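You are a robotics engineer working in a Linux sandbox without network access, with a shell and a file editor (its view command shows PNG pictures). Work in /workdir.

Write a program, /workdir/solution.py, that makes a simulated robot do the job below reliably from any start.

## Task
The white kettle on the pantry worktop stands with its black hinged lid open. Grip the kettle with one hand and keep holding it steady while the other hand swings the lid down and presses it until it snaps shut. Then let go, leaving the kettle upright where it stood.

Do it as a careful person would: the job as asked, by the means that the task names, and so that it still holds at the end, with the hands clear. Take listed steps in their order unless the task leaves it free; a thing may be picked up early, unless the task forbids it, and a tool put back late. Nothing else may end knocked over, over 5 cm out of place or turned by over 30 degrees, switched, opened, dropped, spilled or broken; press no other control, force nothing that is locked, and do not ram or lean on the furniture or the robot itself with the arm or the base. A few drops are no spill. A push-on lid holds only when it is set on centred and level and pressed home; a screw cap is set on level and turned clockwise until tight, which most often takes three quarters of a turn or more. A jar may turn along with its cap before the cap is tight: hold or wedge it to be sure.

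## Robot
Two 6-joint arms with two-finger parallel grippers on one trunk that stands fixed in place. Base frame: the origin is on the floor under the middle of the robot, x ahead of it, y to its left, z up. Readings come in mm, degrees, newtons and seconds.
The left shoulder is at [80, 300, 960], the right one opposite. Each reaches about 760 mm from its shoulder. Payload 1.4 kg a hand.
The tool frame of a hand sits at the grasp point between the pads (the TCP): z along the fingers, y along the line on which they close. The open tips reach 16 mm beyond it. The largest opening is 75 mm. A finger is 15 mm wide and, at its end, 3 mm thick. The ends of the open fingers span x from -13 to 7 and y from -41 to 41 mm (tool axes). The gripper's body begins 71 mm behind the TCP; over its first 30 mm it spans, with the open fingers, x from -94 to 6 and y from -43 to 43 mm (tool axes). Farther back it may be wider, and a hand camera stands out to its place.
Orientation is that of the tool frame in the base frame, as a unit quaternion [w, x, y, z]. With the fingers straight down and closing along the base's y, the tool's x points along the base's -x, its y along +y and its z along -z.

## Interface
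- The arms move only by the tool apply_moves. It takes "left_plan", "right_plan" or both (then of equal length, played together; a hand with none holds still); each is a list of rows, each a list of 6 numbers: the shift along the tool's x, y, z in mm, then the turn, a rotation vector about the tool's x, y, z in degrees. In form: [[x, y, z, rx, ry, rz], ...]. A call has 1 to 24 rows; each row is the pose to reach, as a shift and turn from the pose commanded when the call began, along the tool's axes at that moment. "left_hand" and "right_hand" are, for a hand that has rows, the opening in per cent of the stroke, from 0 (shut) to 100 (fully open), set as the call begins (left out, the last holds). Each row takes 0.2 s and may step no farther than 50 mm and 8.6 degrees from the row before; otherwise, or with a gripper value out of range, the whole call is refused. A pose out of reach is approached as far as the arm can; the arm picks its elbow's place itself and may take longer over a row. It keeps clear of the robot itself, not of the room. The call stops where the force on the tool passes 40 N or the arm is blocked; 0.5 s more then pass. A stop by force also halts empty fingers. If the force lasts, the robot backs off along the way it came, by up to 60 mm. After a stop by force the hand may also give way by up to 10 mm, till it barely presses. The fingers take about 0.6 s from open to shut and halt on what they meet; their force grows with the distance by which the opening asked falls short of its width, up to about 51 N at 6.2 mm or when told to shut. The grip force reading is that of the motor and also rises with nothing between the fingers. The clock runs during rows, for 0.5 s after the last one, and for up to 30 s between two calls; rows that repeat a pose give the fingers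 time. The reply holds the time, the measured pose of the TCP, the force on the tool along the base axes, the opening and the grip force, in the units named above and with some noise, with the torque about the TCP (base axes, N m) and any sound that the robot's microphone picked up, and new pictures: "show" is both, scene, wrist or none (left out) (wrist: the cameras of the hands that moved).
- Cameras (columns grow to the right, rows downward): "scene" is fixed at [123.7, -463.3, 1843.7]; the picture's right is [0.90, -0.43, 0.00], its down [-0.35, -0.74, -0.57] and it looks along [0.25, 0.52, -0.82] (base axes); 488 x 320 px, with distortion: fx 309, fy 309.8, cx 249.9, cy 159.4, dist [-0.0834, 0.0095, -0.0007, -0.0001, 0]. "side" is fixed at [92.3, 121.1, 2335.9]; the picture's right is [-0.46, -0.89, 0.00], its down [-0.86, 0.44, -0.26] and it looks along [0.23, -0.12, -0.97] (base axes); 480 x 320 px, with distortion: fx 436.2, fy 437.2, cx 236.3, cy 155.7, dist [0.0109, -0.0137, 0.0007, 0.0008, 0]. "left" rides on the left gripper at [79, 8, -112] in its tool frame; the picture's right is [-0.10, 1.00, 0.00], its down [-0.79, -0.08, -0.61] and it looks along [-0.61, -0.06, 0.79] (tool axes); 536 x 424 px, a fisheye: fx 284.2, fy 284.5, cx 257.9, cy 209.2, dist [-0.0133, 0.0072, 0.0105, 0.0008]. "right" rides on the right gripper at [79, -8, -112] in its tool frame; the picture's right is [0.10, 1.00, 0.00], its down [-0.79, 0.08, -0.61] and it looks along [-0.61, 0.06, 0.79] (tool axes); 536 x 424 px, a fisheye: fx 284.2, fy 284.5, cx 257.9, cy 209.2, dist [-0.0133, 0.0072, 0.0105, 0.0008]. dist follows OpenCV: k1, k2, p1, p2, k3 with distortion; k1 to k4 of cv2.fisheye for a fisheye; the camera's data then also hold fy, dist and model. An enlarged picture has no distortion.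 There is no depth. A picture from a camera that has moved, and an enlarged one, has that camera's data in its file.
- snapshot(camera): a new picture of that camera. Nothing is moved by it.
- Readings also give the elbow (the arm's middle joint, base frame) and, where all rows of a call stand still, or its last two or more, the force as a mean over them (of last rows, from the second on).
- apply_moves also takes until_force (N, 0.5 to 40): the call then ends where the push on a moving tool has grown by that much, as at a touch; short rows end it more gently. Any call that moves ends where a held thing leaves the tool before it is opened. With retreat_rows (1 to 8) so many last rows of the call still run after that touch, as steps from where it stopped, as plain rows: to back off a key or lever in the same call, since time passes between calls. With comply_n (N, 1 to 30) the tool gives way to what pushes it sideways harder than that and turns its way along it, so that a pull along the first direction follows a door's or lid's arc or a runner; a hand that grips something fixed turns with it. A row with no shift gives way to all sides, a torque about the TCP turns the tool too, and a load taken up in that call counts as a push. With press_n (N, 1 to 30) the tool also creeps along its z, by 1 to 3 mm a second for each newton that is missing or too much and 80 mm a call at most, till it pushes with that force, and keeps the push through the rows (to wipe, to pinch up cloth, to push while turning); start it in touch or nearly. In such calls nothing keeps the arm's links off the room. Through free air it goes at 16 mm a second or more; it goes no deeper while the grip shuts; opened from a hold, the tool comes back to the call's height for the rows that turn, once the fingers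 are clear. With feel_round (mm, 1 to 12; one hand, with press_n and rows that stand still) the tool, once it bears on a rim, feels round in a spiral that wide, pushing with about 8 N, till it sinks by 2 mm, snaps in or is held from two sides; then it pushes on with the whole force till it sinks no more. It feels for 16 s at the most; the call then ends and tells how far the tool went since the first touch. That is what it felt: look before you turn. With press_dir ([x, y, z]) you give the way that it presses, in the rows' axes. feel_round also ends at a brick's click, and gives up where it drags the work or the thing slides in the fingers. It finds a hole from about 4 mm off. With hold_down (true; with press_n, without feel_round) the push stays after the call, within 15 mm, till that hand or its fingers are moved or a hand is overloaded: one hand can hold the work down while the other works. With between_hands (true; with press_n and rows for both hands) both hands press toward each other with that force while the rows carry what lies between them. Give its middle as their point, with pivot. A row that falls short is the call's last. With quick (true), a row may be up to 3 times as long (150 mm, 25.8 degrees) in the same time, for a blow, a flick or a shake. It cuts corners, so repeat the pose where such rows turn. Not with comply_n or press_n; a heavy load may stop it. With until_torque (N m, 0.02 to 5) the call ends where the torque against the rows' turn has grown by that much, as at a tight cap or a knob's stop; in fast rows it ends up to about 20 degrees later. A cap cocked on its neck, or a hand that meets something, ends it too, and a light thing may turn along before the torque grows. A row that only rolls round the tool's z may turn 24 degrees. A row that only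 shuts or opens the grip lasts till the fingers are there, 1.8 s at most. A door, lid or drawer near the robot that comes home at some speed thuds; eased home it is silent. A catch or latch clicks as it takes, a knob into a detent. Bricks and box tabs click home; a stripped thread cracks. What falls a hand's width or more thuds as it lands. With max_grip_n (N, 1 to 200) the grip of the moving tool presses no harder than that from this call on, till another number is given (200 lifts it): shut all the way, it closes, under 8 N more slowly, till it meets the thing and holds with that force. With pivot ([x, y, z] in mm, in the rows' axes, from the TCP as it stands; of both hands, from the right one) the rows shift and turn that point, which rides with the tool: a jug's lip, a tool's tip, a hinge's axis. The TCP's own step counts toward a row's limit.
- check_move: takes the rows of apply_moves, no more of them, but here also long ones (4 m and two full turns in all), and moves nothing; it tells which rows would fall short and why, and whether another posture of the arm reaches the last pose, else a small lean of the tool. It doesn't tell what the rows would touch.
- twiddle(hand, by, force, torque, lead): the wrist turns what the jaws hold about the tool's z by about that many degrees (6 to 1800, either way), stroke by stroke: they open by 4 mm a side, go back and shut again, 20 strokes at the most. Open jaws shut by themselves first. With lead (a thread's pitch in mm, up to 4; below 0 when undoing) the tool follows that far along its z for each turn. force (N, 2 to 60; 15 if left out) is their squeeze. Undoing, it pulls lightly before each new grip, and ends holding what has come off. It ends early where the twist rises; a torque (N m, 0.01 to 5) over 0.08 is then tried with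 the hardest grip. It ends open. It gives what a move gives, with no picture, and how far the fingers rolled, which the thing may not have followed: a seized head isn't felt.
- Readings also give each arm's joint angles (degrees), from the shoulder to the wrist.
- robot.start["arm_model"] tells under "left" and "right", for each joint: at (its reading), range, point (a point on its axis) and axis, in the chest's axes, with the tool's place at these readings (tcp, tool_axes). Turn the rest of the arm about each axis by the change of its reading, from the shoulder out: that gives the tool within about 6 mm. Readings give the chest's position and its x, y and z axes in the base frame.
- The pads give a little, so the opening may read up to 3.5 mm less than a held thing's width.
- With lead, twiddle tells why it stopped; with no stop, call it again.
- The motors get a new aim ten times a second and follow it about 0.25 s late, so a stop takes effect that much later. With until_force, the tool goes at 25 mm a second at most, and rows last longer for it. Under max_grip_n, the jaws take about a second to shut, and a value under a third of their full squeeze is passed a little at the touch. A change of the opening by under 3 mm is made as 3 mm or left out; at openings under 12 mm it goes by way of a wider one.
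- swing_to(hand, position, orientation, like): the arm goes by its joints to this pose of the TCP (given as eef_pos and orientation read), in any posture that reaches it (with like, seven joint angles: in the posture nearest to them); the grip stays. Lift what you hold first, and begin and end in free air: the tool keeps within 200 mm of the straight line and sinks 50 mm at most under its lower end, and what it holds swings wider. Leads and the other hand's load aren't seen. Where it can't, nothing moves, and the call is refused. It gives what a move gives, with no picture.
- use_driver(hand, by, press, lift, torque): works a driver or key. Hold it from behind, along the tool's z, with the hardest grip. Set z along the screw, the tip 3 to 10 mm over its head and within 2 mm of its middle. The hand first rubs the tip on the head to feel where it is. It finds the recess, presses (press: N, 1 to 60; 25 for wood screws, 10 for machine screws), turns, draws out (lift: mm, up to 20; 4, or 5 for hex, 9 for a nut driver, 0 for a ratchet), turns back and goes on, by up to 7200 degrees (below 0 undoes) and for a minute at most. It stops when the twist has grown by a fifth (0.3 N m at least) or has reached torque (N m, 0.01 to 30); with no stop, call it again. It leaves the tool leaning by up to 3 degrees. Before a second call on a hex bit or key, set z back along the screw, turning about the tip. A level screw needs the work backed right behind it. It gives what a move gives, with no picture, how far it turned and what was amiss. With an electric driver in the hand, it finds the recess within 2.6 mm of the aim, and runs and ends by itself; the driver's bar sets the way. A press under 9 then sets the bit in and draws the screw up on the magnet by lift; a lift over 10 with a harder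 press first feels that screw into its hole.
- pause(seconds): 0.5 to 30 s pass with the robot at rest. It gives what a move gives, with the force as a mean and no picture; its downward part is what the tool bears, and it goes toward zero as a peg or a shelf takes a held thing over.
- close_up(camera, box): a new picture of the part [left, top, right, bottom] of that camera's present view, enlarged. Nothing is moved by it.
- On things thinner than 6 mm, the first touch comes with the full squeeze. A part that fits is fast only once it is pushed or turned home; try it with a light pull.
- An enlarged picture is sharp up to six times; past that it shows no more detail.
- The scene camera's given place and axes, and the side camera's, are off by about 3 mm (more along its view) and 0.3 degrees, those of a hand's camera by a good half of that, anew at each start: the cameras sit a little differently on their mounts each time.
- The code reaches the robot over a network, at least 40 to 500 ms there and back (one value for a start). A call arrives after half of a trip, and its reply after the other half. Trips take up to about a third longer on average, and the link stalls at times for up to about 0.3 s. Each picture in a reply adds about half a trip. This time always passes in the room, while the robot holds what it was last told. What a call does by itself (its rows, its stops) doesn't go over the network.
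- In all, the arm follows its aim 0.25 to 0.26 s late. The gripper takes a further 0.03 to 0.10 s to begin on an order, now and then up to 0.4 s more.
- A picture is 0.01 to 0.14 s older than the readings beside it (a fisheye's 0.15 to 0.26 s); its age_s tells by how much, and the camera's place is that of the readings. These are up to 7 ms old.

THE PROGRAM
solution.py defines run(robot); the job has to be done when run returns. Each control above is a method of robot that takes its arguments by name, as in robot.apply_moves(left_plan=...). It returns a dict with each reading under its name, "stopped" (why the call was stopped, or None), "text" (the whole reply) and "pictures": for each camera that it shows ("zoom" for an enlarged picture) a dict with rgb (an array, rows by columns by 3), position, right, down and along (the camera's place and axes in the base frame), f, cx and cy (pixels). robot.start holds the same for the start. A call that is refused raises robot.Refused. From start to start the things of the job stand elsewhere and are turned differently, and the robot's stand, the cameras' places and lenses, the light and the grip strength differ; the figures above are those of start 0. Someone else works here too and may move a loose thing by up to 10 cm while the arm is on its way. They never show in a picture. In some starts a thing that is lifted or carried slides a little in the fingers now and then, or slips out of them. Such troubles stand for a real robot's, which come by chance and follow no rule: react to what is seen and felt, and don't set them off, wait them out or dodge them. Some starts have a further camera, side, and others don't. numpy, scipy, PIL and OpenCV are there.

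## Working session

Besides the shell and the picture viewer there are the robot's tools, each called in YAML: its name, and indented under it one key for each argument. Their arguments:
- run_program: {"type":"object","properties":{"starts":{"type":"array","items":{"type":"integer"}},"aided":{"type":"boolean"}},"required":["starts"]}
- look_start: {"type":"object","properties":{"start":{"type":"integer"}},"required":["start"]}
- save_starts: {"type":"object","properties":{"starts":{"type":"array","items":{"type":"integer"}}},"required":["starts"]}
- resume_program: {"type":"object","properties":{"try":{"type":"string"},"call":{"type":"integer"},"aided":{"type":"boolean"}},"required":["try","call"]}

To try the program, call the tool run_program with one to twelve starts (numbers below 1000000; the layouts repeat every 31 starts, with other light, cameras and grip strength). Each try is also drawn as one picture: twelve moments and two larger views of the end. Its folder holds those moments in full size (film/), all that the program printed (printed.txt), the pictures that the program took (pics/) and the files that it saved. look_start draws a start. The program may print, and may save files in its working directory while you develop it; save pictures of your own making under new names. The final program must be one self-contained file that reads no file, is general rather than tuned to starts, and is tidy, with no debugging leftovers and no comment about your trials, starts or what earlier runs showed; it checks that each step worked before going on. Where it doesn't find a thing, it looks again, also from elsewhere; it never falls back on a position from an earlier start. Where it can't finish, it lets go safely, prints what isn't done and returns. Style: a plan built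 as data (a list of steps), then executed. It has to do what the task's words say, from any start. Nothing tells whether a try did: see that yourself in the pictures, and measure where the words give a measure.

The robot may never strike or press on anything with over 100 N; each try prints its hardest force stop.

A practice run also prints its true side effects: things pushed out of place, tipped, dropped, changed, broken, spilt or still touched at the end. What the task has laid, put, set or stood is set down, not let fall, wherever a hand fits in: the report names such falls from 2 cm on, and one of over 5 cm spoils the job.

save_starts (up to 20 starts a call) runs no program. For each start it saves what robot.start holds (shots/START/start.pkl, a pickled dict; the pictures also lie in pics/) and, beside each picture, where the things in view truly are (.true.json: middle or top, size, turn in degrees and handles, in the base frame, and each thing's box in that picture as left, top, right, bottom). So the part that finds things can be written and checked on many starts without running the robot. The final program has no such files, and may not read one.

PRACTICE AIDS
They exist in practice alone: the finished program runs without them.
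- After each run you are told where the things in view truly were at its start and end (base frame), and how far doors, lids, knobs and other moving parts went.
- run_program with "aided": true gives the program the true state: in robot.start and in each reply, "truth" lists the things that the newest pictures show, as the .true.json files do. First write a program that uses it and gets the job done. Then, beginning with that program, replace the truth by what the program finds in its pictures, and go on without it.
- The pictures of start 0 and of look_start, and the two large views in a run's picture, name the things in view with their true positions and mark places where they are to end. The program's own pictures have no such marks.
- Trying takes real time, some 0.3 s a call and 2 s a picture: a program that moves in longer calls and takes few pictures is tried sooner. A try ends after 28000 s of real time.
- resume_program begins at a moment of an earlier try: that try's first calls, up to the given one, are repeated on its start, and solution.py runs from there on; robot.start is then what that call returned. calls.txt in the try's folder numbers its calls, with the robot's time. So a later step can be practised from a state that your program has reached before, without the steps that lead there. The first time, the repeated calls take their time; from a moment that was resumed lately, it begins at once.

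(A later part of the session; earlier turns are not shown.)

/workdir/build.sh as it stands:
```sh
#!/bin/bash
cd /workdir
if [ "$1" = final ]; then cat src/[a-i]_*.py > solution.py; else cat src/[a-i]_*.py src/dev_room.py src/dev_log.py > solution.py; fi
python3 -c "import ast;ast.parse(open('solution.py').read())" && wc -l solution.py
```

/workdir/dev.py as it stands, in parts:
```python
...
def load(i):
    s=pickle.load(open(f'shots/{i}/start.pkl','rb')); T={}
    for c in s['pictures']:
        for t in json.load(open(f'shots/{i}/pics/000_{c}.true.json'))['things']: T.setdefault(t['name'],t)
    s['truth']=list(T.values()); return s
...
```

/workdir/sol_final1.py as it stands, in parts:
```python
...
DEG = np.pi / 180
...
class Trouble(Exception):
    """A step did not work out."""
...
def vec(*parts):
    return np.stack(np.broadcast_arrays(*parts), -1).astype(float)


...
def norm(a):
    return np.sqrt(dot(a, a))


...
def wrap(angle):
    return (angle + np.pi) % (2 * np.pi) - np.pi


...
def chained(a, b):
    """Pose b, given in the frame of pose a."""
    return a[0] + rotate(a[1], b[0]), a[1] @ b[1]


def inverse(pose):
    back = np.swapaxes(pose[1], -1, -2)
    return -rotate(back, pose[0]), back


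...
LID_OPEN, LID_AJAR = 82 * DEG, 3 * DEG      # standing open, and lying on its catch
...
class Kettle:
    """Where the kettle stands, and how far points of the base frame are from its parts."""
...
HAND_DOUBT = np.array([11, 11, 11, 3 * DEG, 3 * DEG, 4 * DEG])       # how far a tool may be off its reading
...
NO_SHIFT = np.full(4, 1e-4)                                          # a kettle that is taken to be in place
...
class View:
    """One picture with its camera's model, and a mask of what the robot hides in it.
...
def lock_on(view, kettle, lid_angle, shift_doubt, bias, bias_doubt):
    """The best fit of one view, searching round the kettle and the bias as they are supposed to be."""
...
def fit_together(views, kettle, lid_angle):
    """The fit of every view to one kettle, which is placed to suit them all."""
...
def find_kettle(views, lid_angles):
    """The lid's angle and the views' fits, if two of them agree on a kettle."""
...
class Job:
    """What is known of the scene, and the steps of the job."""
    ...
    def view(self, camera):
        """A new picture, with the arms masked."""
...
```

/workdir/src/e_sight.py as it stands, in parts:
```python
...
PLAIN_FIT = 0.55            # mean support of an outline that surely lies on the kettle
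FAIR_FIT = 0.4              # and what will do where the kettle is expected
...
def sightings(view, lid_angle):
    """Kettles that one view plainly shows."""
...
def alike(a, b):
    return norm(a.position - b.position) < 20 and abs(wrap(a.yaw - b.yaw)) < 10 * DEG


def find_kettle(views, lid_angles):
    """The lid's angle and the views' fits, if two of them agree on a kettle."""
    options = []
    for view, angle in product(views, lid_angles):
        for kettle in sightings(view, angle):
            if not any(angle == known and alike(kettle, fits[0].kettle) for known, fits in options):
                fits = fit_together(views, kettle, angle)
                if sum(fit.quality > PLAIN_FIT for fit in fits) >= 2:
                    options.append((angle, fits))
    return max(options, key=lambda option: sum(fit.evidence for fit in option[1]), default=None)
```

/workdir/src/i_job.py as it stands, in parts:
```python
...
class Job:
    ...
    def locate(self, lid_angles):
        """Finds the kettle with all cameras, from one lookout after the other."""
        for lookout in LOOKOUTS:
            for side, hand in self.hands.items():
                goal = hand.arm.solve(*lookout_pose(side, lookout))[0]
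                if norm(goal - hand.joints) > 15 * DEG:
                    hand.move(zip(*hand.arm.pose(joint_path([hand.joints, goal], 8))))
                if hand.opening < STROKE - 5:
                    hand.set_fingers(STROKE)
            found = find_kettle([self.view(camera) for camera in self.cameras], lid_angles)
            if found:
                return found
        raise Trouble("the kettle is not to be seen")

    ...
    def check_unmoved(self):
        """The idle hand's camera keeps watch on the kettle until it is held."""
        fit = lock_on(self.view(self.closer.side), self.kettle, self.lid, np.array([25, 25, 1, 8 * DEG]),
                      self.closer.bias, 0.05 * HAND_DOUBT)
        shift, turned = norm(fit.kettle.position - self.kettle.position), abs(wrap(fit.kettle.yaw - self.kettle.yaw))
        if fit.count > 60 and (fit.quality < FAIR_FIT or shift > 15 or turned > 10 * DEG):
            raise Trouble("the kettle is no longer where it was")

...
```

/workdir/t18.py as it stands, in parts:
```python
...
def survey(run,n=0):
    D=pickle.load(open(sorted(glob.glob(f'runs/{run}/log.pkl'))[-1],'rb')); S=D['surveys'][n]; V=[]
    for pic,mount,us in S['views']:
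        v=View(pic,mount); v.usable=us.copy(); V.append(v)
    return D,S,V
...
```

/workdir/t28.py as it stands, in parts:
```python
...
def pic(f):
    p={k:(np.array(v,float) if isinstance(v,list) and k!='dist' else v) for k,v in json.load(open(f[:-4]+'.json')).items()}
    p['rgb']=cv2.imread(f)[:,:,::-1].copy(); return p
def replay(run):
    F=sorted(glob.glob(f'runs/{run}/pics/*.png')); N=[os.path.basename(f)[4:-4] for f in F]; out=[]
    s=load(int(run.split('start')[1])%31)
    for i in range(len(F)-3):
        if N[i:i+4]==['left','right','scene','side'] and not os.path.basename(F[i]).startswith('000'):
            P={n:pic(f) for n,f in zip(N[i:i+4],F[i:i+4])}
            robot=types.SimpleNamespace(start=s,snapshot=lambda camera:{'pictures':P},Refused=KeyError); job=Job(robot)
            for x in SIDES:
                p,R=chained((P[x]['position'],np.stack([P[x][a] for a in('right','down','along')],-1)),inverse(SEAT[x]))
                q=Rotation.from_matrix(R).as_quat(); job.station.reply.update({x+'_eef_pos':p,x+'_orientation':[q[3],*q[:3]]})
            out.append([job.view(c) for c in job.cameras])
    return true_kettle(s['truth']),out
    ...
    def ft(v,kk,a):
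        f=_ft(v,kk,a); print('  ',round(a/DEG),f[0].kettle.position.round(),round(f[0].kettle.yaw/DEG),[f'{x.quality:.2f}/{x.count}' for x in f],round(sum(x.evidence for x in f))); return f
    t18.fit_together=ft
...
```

```bash
cd /workdir && cat src/g_motion.py && cat src/h_clutter.py && cat runs/020_start930017/printed.txt && ls runs/020_start930017/pics | head -100
```

```text
# ---------------------------------------------------------------- moving

def joint_path(vias, samples):
    """Joints along straight legs through the via points (batches of them)."""
    t = np.linspace(0, 1, samples + 1)[1:, None]
    legs = [a[..., None, :] + t * (b - a)[..., None, :] for a, b in zip(vias, vias[1:])]
    return np.concatenate(np.broadcast_arrays(*legs), -2)


def way_lengths(poses):
    """How far a hand goes from each pose to the next, its turning included."""
    steps = np.array([offset_between(a, b) for a, b in zip(poses, poses[1:])])
    return norm(steps[:, :3]) + 80 * norm(steps[:, 3:])


def find_route(arm, start, goal, opening, clearance):
    """Joints along a short way from start to goal, and how much nearer to anything it comes than is safe.

    `clearance` gives the gaps between the arm's balls and each kind of obstacle. The farther from its
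    two ends, the more clearance the way is to keep.
    """
    ends = clearance(arm.balls(np.array([start, goal]), opening))
    tips = arm.pose(np.array([start, goal]))[0]
    room = min(10 * DEG, arm.room(start), arm.room(goal))

    def survey(vias):
        path = joint_path([start, vias[:, :6], vias[:, 6:], goal], 7)
        gaps = clearance(arm.balls(path, opening))
        tip = arm.pose(path)[0]
        wanted = np.minimum((ends + 0.3 * norm(tip[..., None, :] - tips)[..., None]).min(-2) - 2, 55)
        whole = np.concatenate([np.broadcast_to(start, (len(path), 1, 6)), path], 1)
        length = norm(np.diff(arm.pose(whole)[0], axis=1)).sum(1) / 300 + norm(np.diff(whole, axis=1)).sum(1) / 2
        risk = (lack(gaps, wanted, 3 + 0.1 * np.abs(wanted)).max(1).sum(-1)
                + lack(arm.room(path), room, 2 * DEG).max(1) + lack(path[..., 2], 22 * DEG, 5 * DEG).max(1))
        return length + risk, path, gaps, risk

    direct = np.concatenate([start + (goal - start) / 3, start + 2 * (goal - start) / 3])
    spread = np.tile(np.radians([15, 18, 22, 25, 22, 25]), 2) * min(1, 0.3 + norm(goal - start))
    seeds = cheapest(survey, direct + spread * np.random.default_rng(0).normal(size=(250, 12)), 3)
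    results = []
    for seed in (direct, *seeds):
        vias, _ = improve(lambda v: survey(v)[0], seed, spread, rounds=14, tries=40)
        results.append([part[0] for part in survey(vias[None])])
        if results[-1][-1] < 1:
            break
    _, path, gaps, _ = min(results, key=lambda result: result[0])
    return path, (np.minimum(ends.min(0) - 3, 5) - gaps).max()


class Station:
    """The robot, its latest readings, and how many clicks it has heard."""

    def __init__(self, robot):
        self.robot, self.reply, self.clicks = robot, dict(robot.start), 0

    def call(self, control, **arguments):
        try:
            reply = getattr(self.robot, control)(**arguments)
        except self.robot.Refused as refusal:
            raise Trouble(f"{control} was refused: {refusal}") from refusal
        self.reply.update(reply)
        self.clicks += "click" in str(reply.get("heard", ""))
        return reply


class Hand:
    """One arm as it is commanded and read.

    `sag` is how far the reading rests from the command, and `bias` how far the tool truly is
    from the reading. `blind` is how far it has gone since its camera last told the bias, and
    `trail` the way it has come from its lookout. Poses given to the methods are true ones.
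    """

    def __init__(self, station, side):
        self.station, self.side = station, side
        self.arm = Arm(side, station.reply)
        self.command = self.reading
        self.sag, self.bias, self.blind = np.zeros(6), np.zeros(6), np.inf
        self.trail = []

    @property
    def reading(self):
        w, x, y, z = self.station.reply[self.side + "_orientation"]
        return np.array(self.station.reply[self.side + "_eef_pos"], float), Rotation.from_quat([x, y, z, w]).as_matrix()

    @property
    def pose(self):
        return chained(self.reading, as_pose(self.bias))

    @property
    def opening(self):
        return self.station.reply[self.side + "_opening"]

    @property
    def squeeze(self):
        return self.station.reply[self.side + "_finger_force"]

    @property
    def joints(self):
        return self.arm.solve(*self.pose)[0]

    def balls(self):
        return self.arm.balls(self.joints, self.opening)

    def within_limits(self, joints):
        return np.clip(joints, self.arm.limits[:, 0] + 2 * DEG, self.arm.limits[:, 1] - 2 * DEG)

    def command_for(self, pose):
        command = displaced(chained(pose, inverse(as_pose(self.bias))), -self.sag)
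        return self.arm.pose(self.within_limits(self.arm.solve(*command)[0]))

    def give_up(self, reason):
        self.command, self.sag = self.reading, np.zeros(6)
        raise Trouble(f"the {self.side} arm was stopped ({reason})")

    def send(self, commands, **options):
        """Plays commanded poses, one to a row, passing over one or two that fall short."""
        shortfalls = 0
        while commands:
            origin, axes = self.command
            rows = [[*((position - origin) @ axes), *np.degrees(rotvec_of(axes.T @ turned))]
                    for position, turned in commands[:24]]
            reply = self.station.call("apply_moves", **{self.side + "_plan": np.round(rows, 3).tolist()}, **options)
            short = re.search(r"out of reach.*?row (\d+)", reply["text"])
            shortfalls += bool(short)
            if reply["stopped"] or shortfalls > 2:
                self.give_up(reply["stopped"] or "out of reach")
            played = int(short[1]) if short else len(rows)
            self.command, commands = commands[played - 1], commands[played:]

    def move(self, poses, step=35.0):
        """Glides through the poses, at most `step` mm to a row, and comes to rest."""
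        fine = [self.command]
        for pose in poses:
            fine += between(fine[-1], self.command_for(pose), step / 10, step / 55 * DEG)
        self.blind += way_lengths(fine).sum()
        phases = np.linspace(0, np.pi, len(fine) // 6 + 3)[1:]
        rows = [fine[round((len(fine) - 1) * (1 - np.cos(phase)) / 2)] for phase in phases]
        self.send(rows + rows[-1:] * 2)
        self.sag = offset_between(self.command, self.reading)
        if norm(self.sag[:3]) > 35:
            self.give_up("it trails far behind its command")

    def venture(self, poses, step):
        """Moves on, and remembers the way."""
        self.trail.append(([self.pose, *poses], self.bias, step))
        self.move(poses, step)

    def retrace(self):
        """Goes back the way it came."""
        while self.trail:
            poses, self.bias, step = self.trail[-1]
            nearest = np.argmin([norm(position - self.pose[0]) for position, _ in poses])
            self.move(poses[max(nearest - 1, 0)::-1], step)
            self.trail.pop()

    def settle(self, pose, tolerance=2.0):
        """Corrects the command until the tool rests at the pose."""
        for _ in range(3):
            error = offset_between(self.pose, pose)
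            if norm(error[:3]) > tolerance or norm(error[3:]) > tolerance * DEG:
                self.move([pose], step=10.0)

    def set_fingers(self, opening, **options):
        self.send([self.command] * 5, **{self.side + "_hand": 100 * opening / STROKE}, **options)

    def press_down(self, force):
        """Winds the soft joints up until the fingertip presses with that force, and lets off again."""
        joints = self.arm.solve(*self.command)[0]
        fine = self.arm.pose(self.within_limits(joints + np.arange(force + 0.1)[:, None] * self.arm.preload(joints)))
        steps = offset_between((fine[0][:-1], fine[1][:-1]), (fine[0][1:], fine[1][1:]))
        stride = int(np.clip(min(45 / norm(steps[:, :3]).max(), 8 * DEG / norm(steps[:, 3:]).max()), 1, 4))
        rising = list(zip(*fine))[::-stride][::-1]
        self.send(rising + rising[-1:] * 3 + rising[-2::-1] + [self.command])


# ---------------------------------------------------------------- the things round the kettle

SURROUNDINGS = np.array([[280, -520, WORKTOP + 8], [920, 520, WORKTOP + 408]])
CELL = 10.0


def front_edge(fits):
    """The x of the worktop's edge: the plainest long line at its height in front of the kettle."""
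    xs, ys = np.arange(SURROUNDINGS[0, 0], fits[0].kettle.position[0] - 50, 3), np.arange(-500, 501, 10)
    points = combinations(xs, ys, [WORKTOP])
    scores = np.zeros(len(points))
    for fit in fits:
        pixels, aside = (fit.view.project(points + step, fit.camera) for step in (0, [0, 1, 0]))
        normals = (aside - pixels)[:, ::-1] * [1, -1]
        scores += np.max([fit.view.lookup(fit.view.edge_maps, pixels, direction_index(either))
                          for either in (normals, -normals)], 0)
    return xs[np.argmax(scores.reshape(len(xs), -1).sum(1))]


def segment(fit, lid_angle):
    """Masks of a view: what neither robot nor kettle hides, what of that is coloured, what is black,
    and what is a wide plain area such as worktop or wall."""
    view, kettle = fit.view, fit.kettle
    seen = view.usable.copy()
    for part, (points, normals) in SURFACES.items():
        points = revolved([[87, -3], [79, 204]], 24) if part == "body" else points + 7 * normals
        points = kettle.on_lid(points, lid_angle) if part in ("lid", "knob") else kettle.world(points)
        cv2.fillConvexPoly(seen, cv2.convexHull(view.project(points.reshape(-1, 3), fit.camera).astype(np.int32)), 0)

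    rgb = cv2.GaussianBlur(view.picture["rgb"].astype(np.float32), (0, 0), 1.0) + 4
    grey = rgb.mean(2)
    white = np.percentile(grey[seen > 0], 97)
    rgb /= np.median((rgb / grey[..., None])[(grey > 0.25 * white) & (rgb.max(2) < 245)], axis=0)
    coloured = ((rgb.max(2) - rgb.min(2)) / (rgb.max(2) + 0.1 * white) > 0.27) * seen
    black = (grey < np.where(coloured, 0.28, 0.18) * white) * seen
    plain = 1 - (coloured | black | (norm(view.slopes) > 0.025) * seen)
    millimetre = view.focal[0] / norm(kettle.position - view.position)
    coloured, black, plain = (cv2.morphologyEx(mask, cv2.MORPH_OPEN, disc(radius * millimetre))
                              for mask, radius in ((coloured, 3), (black, 2), (plain, 36)))
    return seen, coloured, cv2.morphologyEx(black, cv2.MORPH_CLOSE, disc(16 * millimetre)), plain * seen


class Clutter:
    """What else stands on the worktop, as columns of cells.

    A column rises as far as a hand's camera sees it in the same colour as its foot, and ends
    where any camera sees plain background through it.
    """

    def __init__(self, fits, lid_angle):
        fits = [fit for fit in fits if fit.view.on_hand or fit.quality > FAIR_FIT]
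        spans = [np.arange(low, high, CELL) for low, high in SURROUNDINGS.T]
        filled, free = np.zeros((2, *map(len, spans)), bool)
        for fit in fits:
            pixels = fit.view.project(combinations(*spans), fit.camera).reshape(*free.shape, 2)
            seen, coloured, black, plain = (fit.view.lookup(mask, pixels) > 0 for mask in segment(fit, lid_angle))
            free |= plain
            feet = np.diff(View(fit.view.picture).shows(pixels), axis=2, prepend=False)
            for thing in (coloured, black) if fit.view.on_hand else ():
                ended = feet & ~thing | ndimage.minimum_filter1d(seen & ~thing, 4, axis=2, origin=1)
                standing = thing & ~np.logical_or.accumulate(ended, axis=2)
                filled |= np.logical_or.accumulate(standing[..., ::-1], axis=2)[..., ::-1]
        filled = ndimage.maximum_filter1d(filled, 3, axis=2, origin=1) & ~np.logical_or.accumulate(free, axis=2)
        filled[spans[0] < front_edge(fits)] = False
        filled = ndimage.binary_opening(filled, np.ones((2, 2, 1)))
        self.distances = CELL * ndimage.distance_transform_edt(~filled) if filled.any() else np.full(free.shape, 1e3)

    def distance(self, points):
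        inside = np.clip(points, SURROUNDINGS[0], SURROUNDINGS[1] - CELL)
        cells = np.moveaxis((inside - SURROUNDINGS[0]) / CELL, -1, 0)
        return np.hypot(ndimage.map_coordinates(self.distances, cells, order=1, mode="nearest"), norm(points - inside))
Could not see that the kettle stands shut: the lid stands open again.
Could not reach for the handle: the kettle is no longer where it was.
Could not reach for the handle: the kettle is no longer where it was.
Could not reach for the handle: the kettle is no longer where it was.
Could not reach for the handle: the kettle is no longer where it was.
Could not reach for the handle: the kettle is no longer where it was.
Not done: reach for the handle; grip the handle; reach behind the lid; swing the lid down; press the lid until it snaps; see that the kettle stands shut
000_left.json
000_left.png
000_right.json
000_right.png
000_scene.json
000_scene.png
000_side.json
000_side.png
004_left.json
004_left.png
005_right.json
005_right.png
006_scene.json
006_scene.png
007_side.json
007_side.png
008_left.json
008_left.png
013_left.json
013_left.png
014_right.json
014_right.png
017_left.json
017_left.png
018_right.json
018_right.png
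020_left.json
020_left.png
022_right.json
022_right.png
025_left.json
025_left.png
026_right.json
026_right.png
032_left.json
032_left.png
033_right.json
033_right.png
039_left.json
039_left.png
040_right.json
040_right.png
051_left.json
051_left.png
053_left.json
053_left.png
056_left.json
056_left.png
059_left.json
059_left.png
065_left.json
065_left.png
093_left.json
093_left.png
094_right.json
094_right.png
095_scene.json
095_scene.png
096_side.json
096_side.png
100_left.json
100_left.png
101_right.json
101_right.png
102_scene.json
102_scene.png
103_side.json
103_side.png
104_left.json
104_left.png
108_left.json
108_left.png
109_right.json
109_right.png
110_scene.json
110_scene.png
111_side.json
111_side.png
112_left.json
112_left.png
116_left.json
116_left.png
117_right.json
117_right.png
118_scene.json
118_scene.png
119_side.json
119_side.png
120_left.json
120_left.png
124_left.json
124_left.png
125_right.json
125_right.png
126_scene.json
126_scene.png
127_side.json
127_side.png
128_left.json
128_left.png
```

View /workdir/pics/a.png

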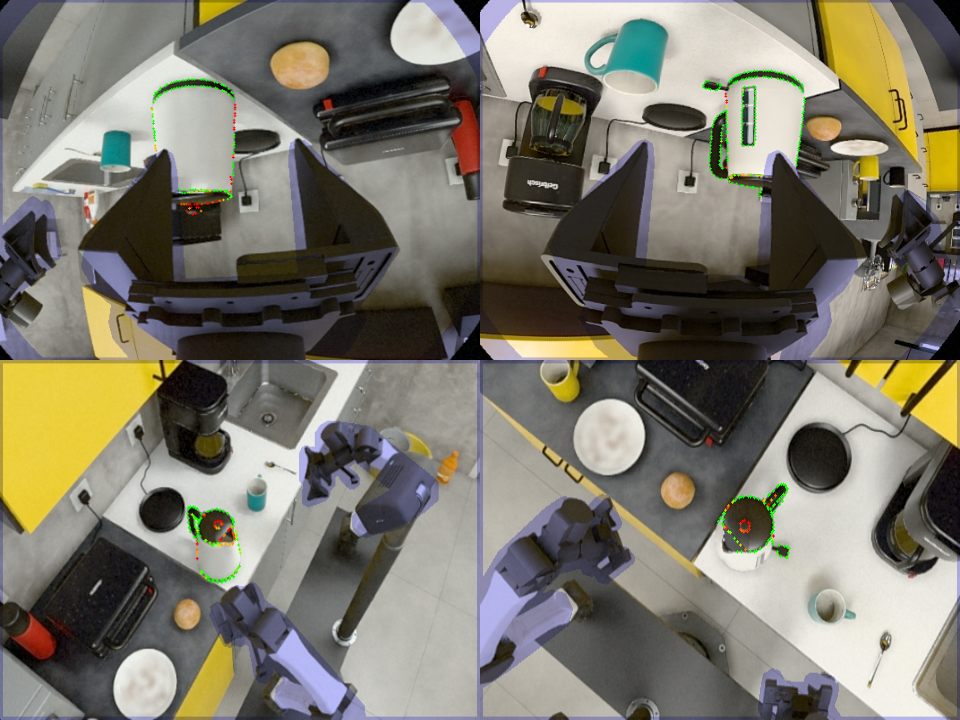

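```bash
cd /workdir && export OMP_NUM_THREADS=1 OPENBLAS_NUM_THREADS=1 && cat t18.py && sed -n 85,112p runs/020_start930017/calls.txt && cat > t29.py <<'EOF'
from t28 import *
import time
k,S=replay('020_start930017'); print(len(S),k.position.round(),round(k.yaw/DEG))
_ft=t18.fit_together
def ft(v,kk,a):
    f=_ft(v,kk,a); print('     from',kk.position.round(),round(kk.yaw/DEG),'lid',round(a/DEG),'->',f[0].kettle.position.round(),round(f[0].kettle.yaw/DEG),[f'{x.quality:.2f}/{x.count}' for x in f],round(sum(x.evidence for x in f))); return f
t18.fit_together=ft
for i,V in enumerate(S[1:],1):
    t=time.time()
    r=find_kettle(V,(0.,LID_OPEN) if i==1 else (LID_OPEN,LID_AJAR))
    print(i,round(r[0]/DEG),r[1][0].kettle.position.round(),round(r[1][0].kettle.yaw/DEG),round(time.time()-t,1),flush=True)
EOF
python3 t29.py
```

```text
from dev import *
import sys,glob
exec(src('a_','b_','c_','d_','e_','f_','h_','dev_room','dev_vis'))
def survey(run,n=0):
    D=pickle.load(open(sorted(glob.glob(f'runs/{run}/log.pkl'))[-1],'rb')); S=D['surveys'][n]; V=[]
    for pic,mount,us in S['views']:
        v=View(pic,mount); v.usable=us.copy(); V.append(v)
    return D,S,V
if __name__=='__main__':
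  ims=[]
  for run in sys.argv[1:]:
    D,S,V=survey(run)
    for v in V:
        c,b=striking(v); im=gam(v.picture['rgb'][:,:,::-1].copy(),.7)
        im[c]=im[c]*.5+[127,0,127]; im[b&~c]=im[b&~c]*.5+[0,127,0]; im[v.usable==0]//=3
        ims.append(cv2.resize(im[:300] if v.on_hand else im,(440,270),interpolation=cv2.INTER_AREA))
  cv2.imwrite('pics/a.png',grid(ims,4))
85 229.2 s apply_moves
86 229.3 s snapshot
87 229.5 s snapshot
88 229.6 s snapshot
89 229.8 s snapshot
90 254.3 s snapshot
91 257.1 s apply_moves
92 258.9 s apply_moves
93 259.0 s snapshot
94 259.2 s snapshot
95 259.4 s snapshot
96 259.6 s snapshot
97 283.8 s snapshot
98 286.5 s apply_moves
99 288.4 s apply_moves
100 288.5 s snapshot
101 288.6 s snapshot
102 288.8 s snapshot
103 289.0 s snapshot
104 311.9 s snapshot
105 314.4 s apply_moves
106 316.2 s apply_moves
107 316.3 s snapshot
108 316.5 s snapshot
109 316.7 s snapshot
110 316.9 s snapshot
111 341.1 s snapshot
112 343.7 s apply_moves
7 [453.  24. 910.] -12
     from [459.  16. 910.] 3 lid 0 -> [455.  20. 910.] -2 ['0.61/162', '0.70/202', '0.54/130', '0.52/106'] 208
     from [459.  17. 910.] -15 lid 0 -> [455.  20. 910.] -11 ['0.66/149', '0.89/224', '0.67/126', '0.70/105'] 304
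     from [456.  19. 910.] 3 lid 82 -> [455.  20. 911.] -1 ['0.51/188', '0.54/246', '0.50/150', '0.41/143'] 164
     from [456.  19. 910.] -12 lid 82 -> [456.  20. 911.] -11 ['0.56/170', '0.72/260', '0.61/128', '0.61/132'] 258
     from [457.  24. 910.] 61 lid 0 -> [454.  20. 911.] 58 ['0.47/202', '0.77/139', '0.48/125', '0.46/107'] 162
1 0 [455.  20. 910.] -11 22.9
     from [454.  20. 911.] 4 lid 82 -> [454.  21. 912.] 0 ['0.53/190', '0.55/238', '0.49/141', '0.37/143'] 159
     from [459.  21. 910.] -43 lid 82 -> [454.  20. 911.] -49 ['0.58/159', '0.40/272', '0.45/123', '0.33/138'] 112
     from [456.  18. 910.] 4 lid 3 -> [454.  20. 910.] 0 ['0.60/165', '0.68/209', '0.52/128', '0.50/104'] 200
     from [459.  17. 910.] -15 lid 3 -> [454.  20. 910.] -10 ['0.64/151', '0.88/223', '0.66/125', '0.72/109'] 299
     from [454.  27. 910.] -10 lid 82 -> [455.  20. 911.] -11 ['0.56/172', '0.72/250', '0.60/127', '0.61/131'] 254
     from [452.  26. 910.] 62 lid 3 -> [454.  20. 911.] 60 ['0.48/205', '0.74/132', '0.49/128', '0.44/113'] 155
     from [449.  21. 910.] 52 lid 3 -> [454.  20. 911.] 52 ['0.49/209', '0.72/139', '0.51/123', '0.48/107'] 165
2 3 [454.  20. 910.] -10 26.9
     from [455.  20. 911.] 4 lid 82 -> [454.  21. 912.] 0 ['0.52/189', '0.55/231', '0.48/145', '0.39/145'] 159
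     from [455.  20. 911.] -12 lid 82 -> [455.  21. 911.] -11 ['0.56/165', '0.72/248', '0.61/128', '0.61/131'] 253
     from [457.  18. 910.] 3 lid 3 -> [455.  20. 910.] 0 ['0.59/168', '0.67/207', '0.53/130', '0.53/102'] 200
     from [454.  22. 911.] -15 lid 3 -> [454.  20. 910.] -10 ['0.62/142', '0.88/226', '0.65/124', '0.72/108'] 294
     from [ 806. -341.  910.] 43 lid 82 -> [ 771. -336.  909.] 37 ['0.26/134', '0.40/145', '0.24/133', '0.33/128'] 18
     from [456.  23. 910.] 61 lid 3 -> [454.  20. 911.] 58 ['0.48/207', '0.73/139', '0.47/125', '0.45/108'] 154
3 3 [454.  20. 910.] -10 25.4
     from [455.  20. 910.] 4 lid 82 -> [455.  20. 911.] -1 ['0.51/191', '0.56/227', '0.49/145', '0.39/144'] 160
     from [457.  19. 910.] -13 lid 82 -> [456.  20. 911.] -11 ['0.57/163', '0.72/250', '0.61/130', '0.61/133'] 256
     from [457.  18. 910.] 4 lid 3 -> [454.  20. 910.] 0 ['0.58/169', '0.67/203', '0.53/126', '0.51/101'] 196
     from [464.  14. 910.] -44 lid 3 -> [455.  19. 910.] -47 ['0.59/155', '0.50/249', '0.52/114', '0.38/111'] 149
     from [ 804. -342.  910.] 44 lid 82 -> [ 771. -336.  909.] 37 ['0.27/137', '0.38/144', '0.24/133', '0.33/126'] 14
     from [458.  24. 910.] -11 lid 3 -> [454.  20. 910.] -10 ['0.61/150', '0.87/223', '0.65/123', '0.72/108'] 292
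     from [456.  23. 910.] 61 lid 3 -> [454.  20. 911.] 58 ['0.48/207', '0.72/137', '0.49/128', '0.45/112'] 158
4 3 [454.  20. 910.] -10 26.5
     from [456.  19. 910.] 4 lid 82 -> [455.  20. 911.] -1 ['0.51/182', '0.56/232', '0.49/145', '0.41/144'] 161
     from [457.  20. 910.] -13 lid 82 -> [456.  20. 911.] -11 ['0.57/171', '0.72/246', '0.61/129', '0.61/132'] 256
     from [457.  18. 910.] 4 lid 3 -> [454.  20. 910.] 0 ['0.60/166', '0.66/201', '0.53/128', '0.51/102'] 196
     from [460.  16. 910.] -14 lid 3 -> [454.  20. 910.] -10 ['0.62/147', '0.87/224', '0.65/123', '0.72/109'] 291
     from [458.  25. 910.] 61 lid 3 -> [454.  20. 911.] 58 ['0.48/206', '0.72/136', '0.50/126', '0.45/114'] 158
5 3 [454.  20. 910.] -10 22.9
     from [456.  19. 910.] 4 lid 82 -> [455.  20. 911.] -1 ['0.51/185', '0.54/233', '0.49/150', '0.41/145'] 159
     from [457.  20. 910.] -16 lid 82 -> [456.  20. 911.] -11 ['0.57/165', '0.72/250', '0.61/130', '0.61/134'] 255
     from [457.  18. 910.] 3 lid 3 -> [454.  20. 910.] 0 ['0.58/165', '0.67/202', '0.52/127', '0.52/101'] 194
     from [460.  17. 910.] -14 lid 3 -> [454.  20. 910.] -10 ['0.60/152', '0.87/223', '0.65/124', '0.71/108'] 289
     from [ 805. -341.  910.] 43 lid 82 -> [ 770. -336.  909.] 37 ['0.20/138', '0.40/149', '0.24/133', '0.33/124'] 9
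     from [456.  23. 910.] 61 lid 3 -> [454.  20. 911.] 59 ['0.47/205', '0.71/141', '0.50/131', '0.44/112'] 156
6 3 [454.  20. 910.] -10 25.3
```

```bash
cd /workdir && export OMP_NUM_THREADS=1 OPENBLAS_NUM_THREADS=1 && cat > t30.py <<'EOF'
from t28 import *
run='020_start930017'
k,S=replay(run)
def lone(run,name):
    s=load(int(run.split('start')[1])%31); x=name[4:]; P={x:pic(f'runs/{run}/pics/{name}.png')}
    robot=types.SimpleNamespace(start=s,snapshot=lambda camera:{'pictures':P},Refused=KeyError); job=Job(robot)
    p,R=chained((P[x]['position'],np.stack([P[x][a] for a in('right','down','along')],-1)),inverse(SEAT[x]))
    q=Rotation.from_matrix(R).as_quat(); job.station.reply.update({x+'_eef_pos':p,x+'_orientation':[q[3],*q[:3]]})
    return job.view(x)
for V,name in zip([S[0]]+S[2:],['008_left','104_left','112_left','120_left','128_left']):
  v=lone(run,name)
  for lid in ([LID_OPEN] if V is S[0] else [LID_AJAR,LID_OPEN]):
    fits=fit_together(V,k,lid); kk=fits[0].kettle
    out=[]
    for d in (NO_SHIFT,np.array([25,25,1,8*DEG])):
        f=lock_on(v,kk,lid,d,fits[0].bias,0.05*HAND_DOUBT)
        out.append(f'q{f.quality:.2f} n{f.count} ev{f.evidence:.0f} shift{norm(f.kettle.position-kk.position):.0f} turn{wrap(f.kettle.yaw-kk.yaw)/DEG:.0f}')
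    print(name,round(lid/DEG),*out,sep=' | ')
EOF
python3 t30.py; sed -n 60,92p runs/020_start930017/calls.txt | tr '\n' ';'
```

```text
008_left | 82 | q0.74 n168 ev81 shift0 turn-0 | q0.74 n166 ev80 shift0 turn-0
104_left | 3 | q0.63 n148 ev56 shift0 turn0 | q0.62 n174 ev62 shift0 turn13
104_left | 82 | q0.54 n172 ev47 shift0 turn-0 | q0.57 n163 ev49 shift0 turn-2
112_left | 3 | q0.61 n149 ev52 shift0 turn0 | q0.63 n169 ev62 shift0 turn13
112_left | 82 | q0.55 n170 ev49 shift0 turn0 | q0.56 n196 ev56 shift0 turn14
120_left | 3 | q0.60 n153 ev52 shift0 turn0 | q0.62 n171 ev61 shift0 turn13
120_left | 82 | q0.58 n167 ev52 shift0 turn0 | q0.58 n167 ev53 shift0 turn-2
128_left | 3 | q0.60 n148 ev50 shift0 turn0 | q0.61 n164 ev57 shift0 turn12
128_left | 82 | q0.55 n171 ev48 shift0 turn-0 | q0.53 n190 ev50 shift0 turn13
60 140.5 s apply_moves;61 144.7 s apply_moves;62 147.8 s apply_moves;63 151.8 s apply_moves;64 153.6 s apply_moves;65 156.0 s apply_moves;66 158.4 s apply_moves;67 161.8 s apply_moves;68 164.6 s apply_moves;69 168.4 s apply_moves;70 172.3 s apply_moves;71 174.5 s apply_moves;72 176.3 s apply_moves;73 176.4 s snapshot;74 176.6 s snapshot;75 176.8 s snapshot;76 177.0 s snapshot;77 198.2 s apply_moves;78 200.0 s apply_moves;79 200.1 s snapshot;80 200.3 s snapshot;81 200.5 s snapshot;82 200.7 s snapshot;83 224.6 s snapshot;84 227.3 s apply_moves;85 229.2 s apply_moves;86 229.3 s snapshot;87 229.5 s snapshot;88 229.6 s snapshot;89 229.8 s snapshot;90 254.3 s snapshot;91 257.1 s apply_moves;92 258.9 s apply_moves;
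```

```bash
cd /workdir && export OMP_NUM_THREADS=1 OPENBLAS_NUM_THREADS=1
cat > t31.py <<'EOF'
from t28 import *
k,S=replay('020_start930017')
part=int(sys.argv[1])
for seed in range(part*8,part*8+8):
    rng=np.random.default_rng(seed); V=[]
    for v in S[1+seed%6]:
        w=View(v.picture,v.mount if v.on_hand else None)
        M=np.float32([[1,0,rng.normal()*4],[0,1,rng.normal()*4]])
        w.usable=v.usable&cv2.warpAffine(v.usable,M,v.usable.shape[::-1],flags=cv2.INTER_NEAREST,borderValue=1); V.append(w)
    r=find_kettle(V,(0.,LID_OPEN))
    print(seed,round(r[0]/DEG),r[1][0].kettle.position.round(),round(r[1][0].kettle.yaw/DEG),round(sum(f.evidence for f in r[1])),flush=True)
EOF
python3 t31.py 0 > o0.txt 2>&1 & python3 t31.py 1 > o1.txt 2>&1; wait; cat o0.txt o1.txt
```

```text
0 82 [456.  20. 911.] -11 258
1 0 [455.  20. 910.] -11 304
2 0 [455.  20. 911.] -11 295
3 0 [455.  20. 910.] -11 300
4 0 [455.  20. 910.] -11 299
5 0 [455.  20. 910.] -11 298
6 0 [455.  20. 910.] -11 299
7 0 [455.  20. 910.] -11 303
8 0 [455.  20. 911.] -11 297
9 0 [455.  20. 910.] -11 296
10 0 [455.  20. 910.] -11 296
11 0 [455.  20. 910.] -11 297
12 0 [455.  20. 910.] -11 305
13 0 [455.  20. 910.] -11 302
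14 0 [455.  20. 910.] -11 294
15 0 [455.  20. 910.] -11 303
```

```bash
cd /workdir && export OMP_NUM_THREADS=1 OPENBLAS_NUM_THREADS=1
python3 - <<'EOF'
p='src/e_sight.py'; s=open(p).read()
i=s.index('def find_kettle')
s=s[:i]+'''def best_match(views, kettles, lid_angles):
    """The lid's angle and the views' fits that are best borne out, of those on which two views agree."""
    options = [(angle, fit_together(views, kettle, angle)) for kettle, angle in product(kettles, lid_angles)]
    agreed = [(angle, fits) for angle, fits in options if sum(fit.quality > PLAIN_FIT for fit in fits) >= 2]
    return max(agreed, key=lambda option: sum(fit.evidence for fit in option[1]), default=None)


def find_kettle(views, lid_angles, last_seen=None):
    """The best match among all sightings, tried also a little turned, as the kettle is nearly round."""
    guesses = [last_seen] if last_seen else []
    for view, angle in product(views, lid_angles):
        guesses += [kettle for kettle in sightings(view, angle) if not any(alike(kettle, known) for known in guesses)]
    found = best_match(views, guesses, lid_angles)
    if found is None:
        return None
    kettle = found[1][0].kettle
    turned = [Kettle(kettle.position, kettle.yaw + change * DEG) for change in (0, -12, 12)]
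    return best_match(views, turned, lid_angles) or found
'''
open(p,'w').write(s)
p='src/i_job.py'; s=open(p).read()
s=s.replace("for camera in self.cameras], lid_angles)","for camera in self.cameras], lid_angles, self.kettle)")
old=s[s.index("        fit = lock_on(self.view(self.closer.side), self.kettle, self.lid, np.array([25"):s.index('            raise Trouble("the kettle is no longer')]
new='''        if has_moved(self.view(self.closer.side), self.kettle, self.lid, self.closer.bias):
'''
s=s.replace(old,new); open(p,'w').write(s)
p='src/e_sight.py'; s=open(p).read()
s=s.replace('''def best_match(''','''def has_moved(view, kettle, lid_angle, bias):
    """Whether a camera of known bias misses the kettle at its place, or sees it much more plainly beside it."""
    still, free = (lock_on(view, kettle, lid_angle, doubt, bias, 0.05 * view.doubt)
                   for doubt in (NO_SHIFT, np.array([25, 25, 1, 8 * DEG])))
    elsewhere = not alike(free.kettle, kettle) and free.evidence > 1.4 * still.evidence
    return still.count > 60 and (elsewhere or max(still.quality, free.quality) < FAIR_FIT)


def best_match(''').replace("norm(a.position - b.position) < 20 and","norm(a.position - b.position) < 15 and")
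open(p,'w').write(s)
EOF
./build.sh final; cat t24.py; cat src/dev_log.py | head -75
```

```text
1387 solution.py
# offline find_kettle on logged surveys: t24.py nviews runs...
from t18 import *
import time,t18
n=int(sys.argv[1])
_ft=t18.fit_together; ALL=[]
def ft(v,k,a):
    f=_ft(v,k,a); ALL.append((a,f)); return f
t18.fit_together=ft
for run in sorted(sum([glob.glob(f'runs/{p}*') for p in sys.argv[2:]],[])):
    run=run.split('/')[1]; out=run[9:]
    for i in (0,-1):
        D,S,V=survey(run,i); k0=Kettle(*D['surveys'][0]['k']); ALL.clear(); t=time.process_time()
        r=find_kettle(V[:n],(LID_OPEN,LID_AJAR))
        if r is None: out+=' | NONE'; continue
        k=r[1][0].kettle; ev=sum(f.evidence for f in r[1])
        other=max([sum(x.evidence for x in f) for a,f in ALL if a!=r[0] or not alike(f[0].kettle,k)],default=0)
        bad=(r[0]==LID_OPEN)!=(i==0) or not alike(k,k0)
        out+=f' | {r[0]/DEG:.0f} d{norm(k.position-k0.position):.0f} y{wrap(k.yaw-k0.yaw)/DEG:.0f} e{ev:.0f}/{other:.0f} t{time.process_time()-t:.0f}'+' BAD'*int(bad)
    print(out,flush=True)


# ======== dev only
import pickle, time, traceback
LOG=[]; NOTES=[]
def note(*a): NOTES.append(' '.join(str(x) for x in a))
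np.set_printoptions(linewidth=200,suppress=True)
def r1(b): return np.round(np.concatenate([b[:3],np.asarray(b[3:])/DEG]),1).tolist()
_call=Station.call
def call(self,control,**kw):
    r=_call(self,control,**kw)
    LOG.append(dict(name=control,kw=kw,r=r,tag=TAG[0]))
    extra={k:v for k,v in r.items() if not k.startswith(('left_','right_','chest','t','pictures','stopped')) and 'allow a turn' not in k and 'times;' not in k}
    if extra or r.get('stopped'): note('   reply',len(LOG),extra,r.get('stopped'))
    return r
Station.call=call
TAG=['']; JOB=[None]; LOOKS=[]
_lock=lock_on
def _wrap(name):
    f=getattr(Job,name)
    def g(self,*a,**k):
        global lock_on
        fits=[]
        def spy(view,kettle,lid,*aa):
            x=_lock(view,kettle,lid,*aa); fits.append((lid,x)); LOOKS.append(dict(call=len(LOG),kind=name,tag=TAG[0],usable=view.usable,mount=view.mount,k=(kettle.position,kettle.yaw),lid=lid,args=aa,bias=x.bias,k2=(x.kettle.position,x.kettle.yaw),q=x.quality,n=x.count)); return x
        lock_on=spy
        try: return f(self,*a,**k)
        finally:
            lock_on=_lock
            h=a[0] if a else self.closer
            for lid,x in fits:
                if name=='check_unmoved': note('   watch',len(LOG),f'q{x.quality:.2f}/{x.count}',r1([*(x.kettle.position-self.kettle.position),wrap(x.kettle.yaw-self.kettle.yaw)]))
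                else: note('   look',len(LOG),h.side,f'lid{lid/DEG:.0f} q{x.quality:.2f}/{x.count} e{x.evidence:.0f}',r1(x.bias),'sag',r1(h.sag))
    setattr(Job,name,g)
_wrap('take_bearings'); _wrap('check_unmoved')
_fr=find_route
def find_route(*a):
    p,g=_fr(*a); note('   route',a[0].side,'intr',round(g),'len',round(norm(np.diff(a[0].pose(p)[0],axis=0)).sum())); return p,g
_cp=choose_plan
def choose_plan(*a):
    r=_cp(*a); note('   plan',a[0].side,round(min(r[0],9999),1),*([] if r[1] is None else [np.round(r[1]/[1,DEG,DEG]),np.round(r[2]/([1,1,DEG,DEG,DEG]*2+[1]))])); return r
_fk=find_kettle
SURVEYS=[]
def find_kettle(views,lids):
    r=_fk(views,lids)
    note('   find',len(LOG),r and (round(r[0]/DEG),r[1][0].kettle.position.round(),round(r[1][0].kettle.yaw/DEG),[(round(float(f.quality),2),f.count) for f in r[1]]))
    SURVEYS.append(dict(call=len(LOG),views=[(v.picture,v.mount if v.on_hand else None,v.usable) for v in views],lid=r and r[0],k=r and (r[1][0].kettle.position,r[1][0].kettle.yaw),biases=r and [f.bias for f in r[1]],q=r and [f.quality for f in r[1]]))
    return r
_pd=Hand.press_down
def press_down(self,force):
    try: _pd(self,force)
    finally: note('   press',len(LOG),force,'clicks',self.station.clicks,'off',r1(offset_between(self.command,self.reading))); PRESS.append(force)
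Hand.press_down=press_down; PRESS=[]
def _step(name,f):
    def g(job):
        JOB[0]=job; TAG[0]=f.__name__; t=time.process_time(); note(f.__name__,len(LOG))
        try: f(job)
        except Trouble as e: note('   TROUBLE',e); raise
        finally:
            if f.__name__=='grip_handle': note('   grip',job.holder.opening,job.holder.squeeze)
    return name,g
PLAN=[_step(*s) for s in PLAN]; RETREAT=PLAN[-4:-1]; FINISH=PLAN[-4:]
_run=run
def run(robot):
    t=time.time()
    try: _run(robot)
    except Exception: traceback.print_exc()
    print('calls',len(LOG),'press',PRESS,'secs',round(time.time()-t))
    open('notes.txt','w').write('\n'.join(NOTES)+'\n')
    pickle.dump(dict(start=robot.start,log=LOG,looks=LOOKS,surveys=SURVEYS),open('log.pkl','wb'))
```

```bash
cd /workdir && export OMP_NUM_THREADS=1 OPENBLAS_NUM_THREADS=1 && sed -i 's/^def find_kettle(views,lids):/def find_kettle(views,lids,last=None):/; s/    r=_fk(views,lids)$/    r=_fk(views,lids,last)/' src/dev_log.py && cat > t32.py <<'EOF'
# has_moved: false alarms and detection, old rule against new
from t18 import *
import collections
def old(v,k,lid,b):
    f=lock_on(v,k,lid,np.array([25,25,1,8*DEG]),b,0.05*HAND_DOUBT)
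    return f.count>60 and (f.quality<FAIR_FIT or norm(f.kettle.position-k.position)>15 or abs(wrap(f.kettle.yaw-k.yaw))>10*DEG)
T=collections.defaultdict(lambda:np.zeros(3,int)); rng=np.random.default_rng(1)
for run in sorted(glob.glob(f'runs/{sys.argv[1]}*')):
    for i in (0,-1):
        D,S,V=survey(run.split('/')[1],i); k=Kettle(*S['k']); lid=S['lid']
        for v,b in list(zip(V,S['biases']))[:2]:
            for d,y in ((0,0),(4,2),(20,0),(35,0),(60,0),(100,0),(0,20),(0,40)) if i==0 else ((0,0),(4,2),(20,0),(60,0)):
                a=rng.uniform(0,6.28); kk=Kettle(k.position+d*vec(np.cos(a),np.sin(a),0),k.yaw+y*DEG*rng.choice([-1,1]))
                T[('open' if i==0 else 'shut',d,y)]+=[1,old(v,kk,lid,b),has_moved(v,kk,lid,b)]
for key,t in T.items(): print(key,'n,old,new',t)
EOF
python3 t32.py 016 > o0.txt 2>&1 & python3 t32.py 017 > o1.txt 2>&1; wait; paste o0.txt o1.txt
```

```text
('open', 0, 0) n,old,new [20  0  0]	('open', 0, 0) n,old,new [22  0  0]
('open', 4, 2) n,old,new [20  0  0]	('open', 4, 2) n,old,new [22  0  0]
('open', 20, 0) n,old,new [20 20 20]	('open', 20, 0) n,old,new [22 22 22]
('open', 35, 0) n,old,new [20 20 20]	('open', 35, 0) n,old,new [22 22 22]
('open', 60, 0) n,old,new [20 20 20]	('open', 60, 0) n,old,new [22 22 22]
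('open', 100, 0) n,old,new [20 20 20]	('open', 100, 0) n,old,new [22 22 22]
('open', 0, 20) n,old,new [20 19 19]	('open', 0, 20) n,old,new [22 22 22]
('open', 0, 40) n,old,new [20 14 11]	('open', 0, 40) n,old,new [22 19 17]
('shut', 0, 0) n,old,new [20  1  0]	('shut', 0, 0) n,old,new [22  0  0]
('shut', 4, 2) n,old,new [20  0  0]	('shut', 4, 2) n,old,new [22  0  0]
('shut', 20, 0) n,old,new [20 20 20]	('shut', 20, 0) n,old,new [22 22 22]
('shut', 60, 0) n,old,new [20 20 20]	('shut', 60, 0) n,old,new [22 22 22]
```

```bash
cd /workdir && export OMP_NUM_THREADS=1 OPENBLAS_NUM_THREADS=1 && (python3 t31.py 0 > o0.txt 2>&1; python3 t24.py 3 016 >> o0.txt 2>&1; python3 t24.py 4 016 >> o0.txt 2>&1) & 
cd /workdir && export OMP_NUM_THREADS=1 OPENBLAS_NUM_THREADS=1 && (python3 t24.py 3 017 > o1.txt 2>&1;  python3 t24.py 4 017 >> o1.txt 2>&1); wait; cat o0.txt o1.txt
```

```text
Still running in the background as job /tmp/bash_jobs.1000/5cdb00260463 (pid 7126).
```

```bash
cd /workdir && cat o0.txt o1.txt
```

```text
0 0 [455.  20. 910.] -11 304
1 0 [455.  20. 910.] -11 305
2 0 [455.  20. 911.] -11 296
3 0 [455.  20. 910.] -11 302
4 0 [455.  20. 910.] -11 301
5 0 [455.  20. 910.] -11 298
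6 0 [455.  20. 910.] -11 300
7 0 [455.  20. 910.] -11 304
31 | 82 d3 y-0 e325/247 t22 | 3 d6 y1 e257/244 t24
32 | 82 d5 y-1 e343/259 t22 | 3 d7 y-0 e278/250 t25
34 | 82 d2 y-0 e375/298 t24 | 3 d1 y0 e306/283 t23
37 | 82 d4 y0 e358/259 t20 | 3 d7 y2 e276/237 t17
38 | 82 d1 y-0 e201/135 t19 | 3 d2 y0 e174/140 t19
39 | 82 d3 y-0 e315/224 t20 | 3 d8 y0 e250/226 t18
48 | 82 d4 y-0 e311/237 t18 | 3 d9 y2 e240/202 t21
52 | 82 d2 y-0 e259/197 t21 | 3 d2 y-1 e200/175 t19
55 | 82 d1 y0 e292/195 t23 | 3 d2 y-2 e208/173 t21
59 | 82 d6 y1 e271/189 t21 | 3 d9 y0 e224/210 t19
31 | 82 d0 y0 e413/292 t34 | 3 d4 y1 e322/302 t31
32 | 82 d0 y-0 e423/308 t33 | 3 d1 y1 e330/291 t32
34 | 82 d0 y-0 e448/340 t32 | 3 d0 y0 e357/328 t32
37 | 82 d0 y0 e424/294 t29 | 3 d3 y2 e328/283 t26
38 | 82 d0 y0 e274/167 t28 | 3 d2 y-0 e232/191 t28
39 | 82 d0 y-0 e399/276 t29 | 3 d4 y1 e323/285 t26
48 | 82 d0 y0 e374/266 t25 | 3 d4 y2 e289/249 t28
52 | 82 d0 y0 e327/224 t28 | 3 d1 y-1 e249/222 t28
3133 | 82 d2 y-0 e342/243 t22 | 3 d2 y1 e283/243 t22
3135 | 82 d6 y0 e264/203 t24 | 3 d7 y-1 e216/186 t25
3136 | 82 d4 y0 e306/229 t25 | 3 d4 y-0 e252/236 t24
3140 | 82 d0 y-0 e328/245 t21 | 3 d3 y-0 e275/258 t21
3141 | 82 d1 y0 e349/251 t27 | 3 d2 y0 e278/258 t27
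3142 | 82 d2 y0 e229/209 t24 | 3 d5 y1 e223/200 t25
3143 | 82 d3 y0 e311/262 t23 | 3 d3 y1 e285/223 t23
3144 | 82 d1 y-0 e245/190 t21 | 3 d1 y-0 e192/178 t18
3145 | 82 d5 y-0 e345/246 t20 | 3 d5 y-0 e254/242 t25
3146 | 82 d1 y-0 e249/171 t19 | 3 d0 y-1 e195/166 t17
3147 | 82 d3 y-0 e292/215 t22 | 3 d4 y0 e231/220 t24
3133 | 82 d0 y-0 e415/293 t27 | 3 d1 y1 e330/290 t25
3135 | 82 d0 y-0 e331/230 t29 | 3 d1 y-1 e257/222 t30
3136 | 82 d0 y0 e391/277 t31 | 3 d1 y-0 e315/285 t31
3140 | 82 d0 y0 e406/293 t25 | 3 d1 y0 e331/304 t27
3141 | 82 d0 y0 e442/310 t35 | 3 d2 y0 e344/314 t35
3142 | 82 d0 y0 e300/239 t34 | 3 d1 y1 e278/239 t34
3143 | 82 d0 y0 e383/302 t30 | 3 d1 y1 e331/263 t35
3144 | 82 d0 y0 e326/230 t33 | 3 d2 y-1 e247/225 t31
3145 | 82 d0 y0 e420/280 t31 | 3 d1 y-0 e309/287 t36
3146 | 82 d0 y-0 e326/222 t26 | 3 d2 y-2 e244/223 t24
```

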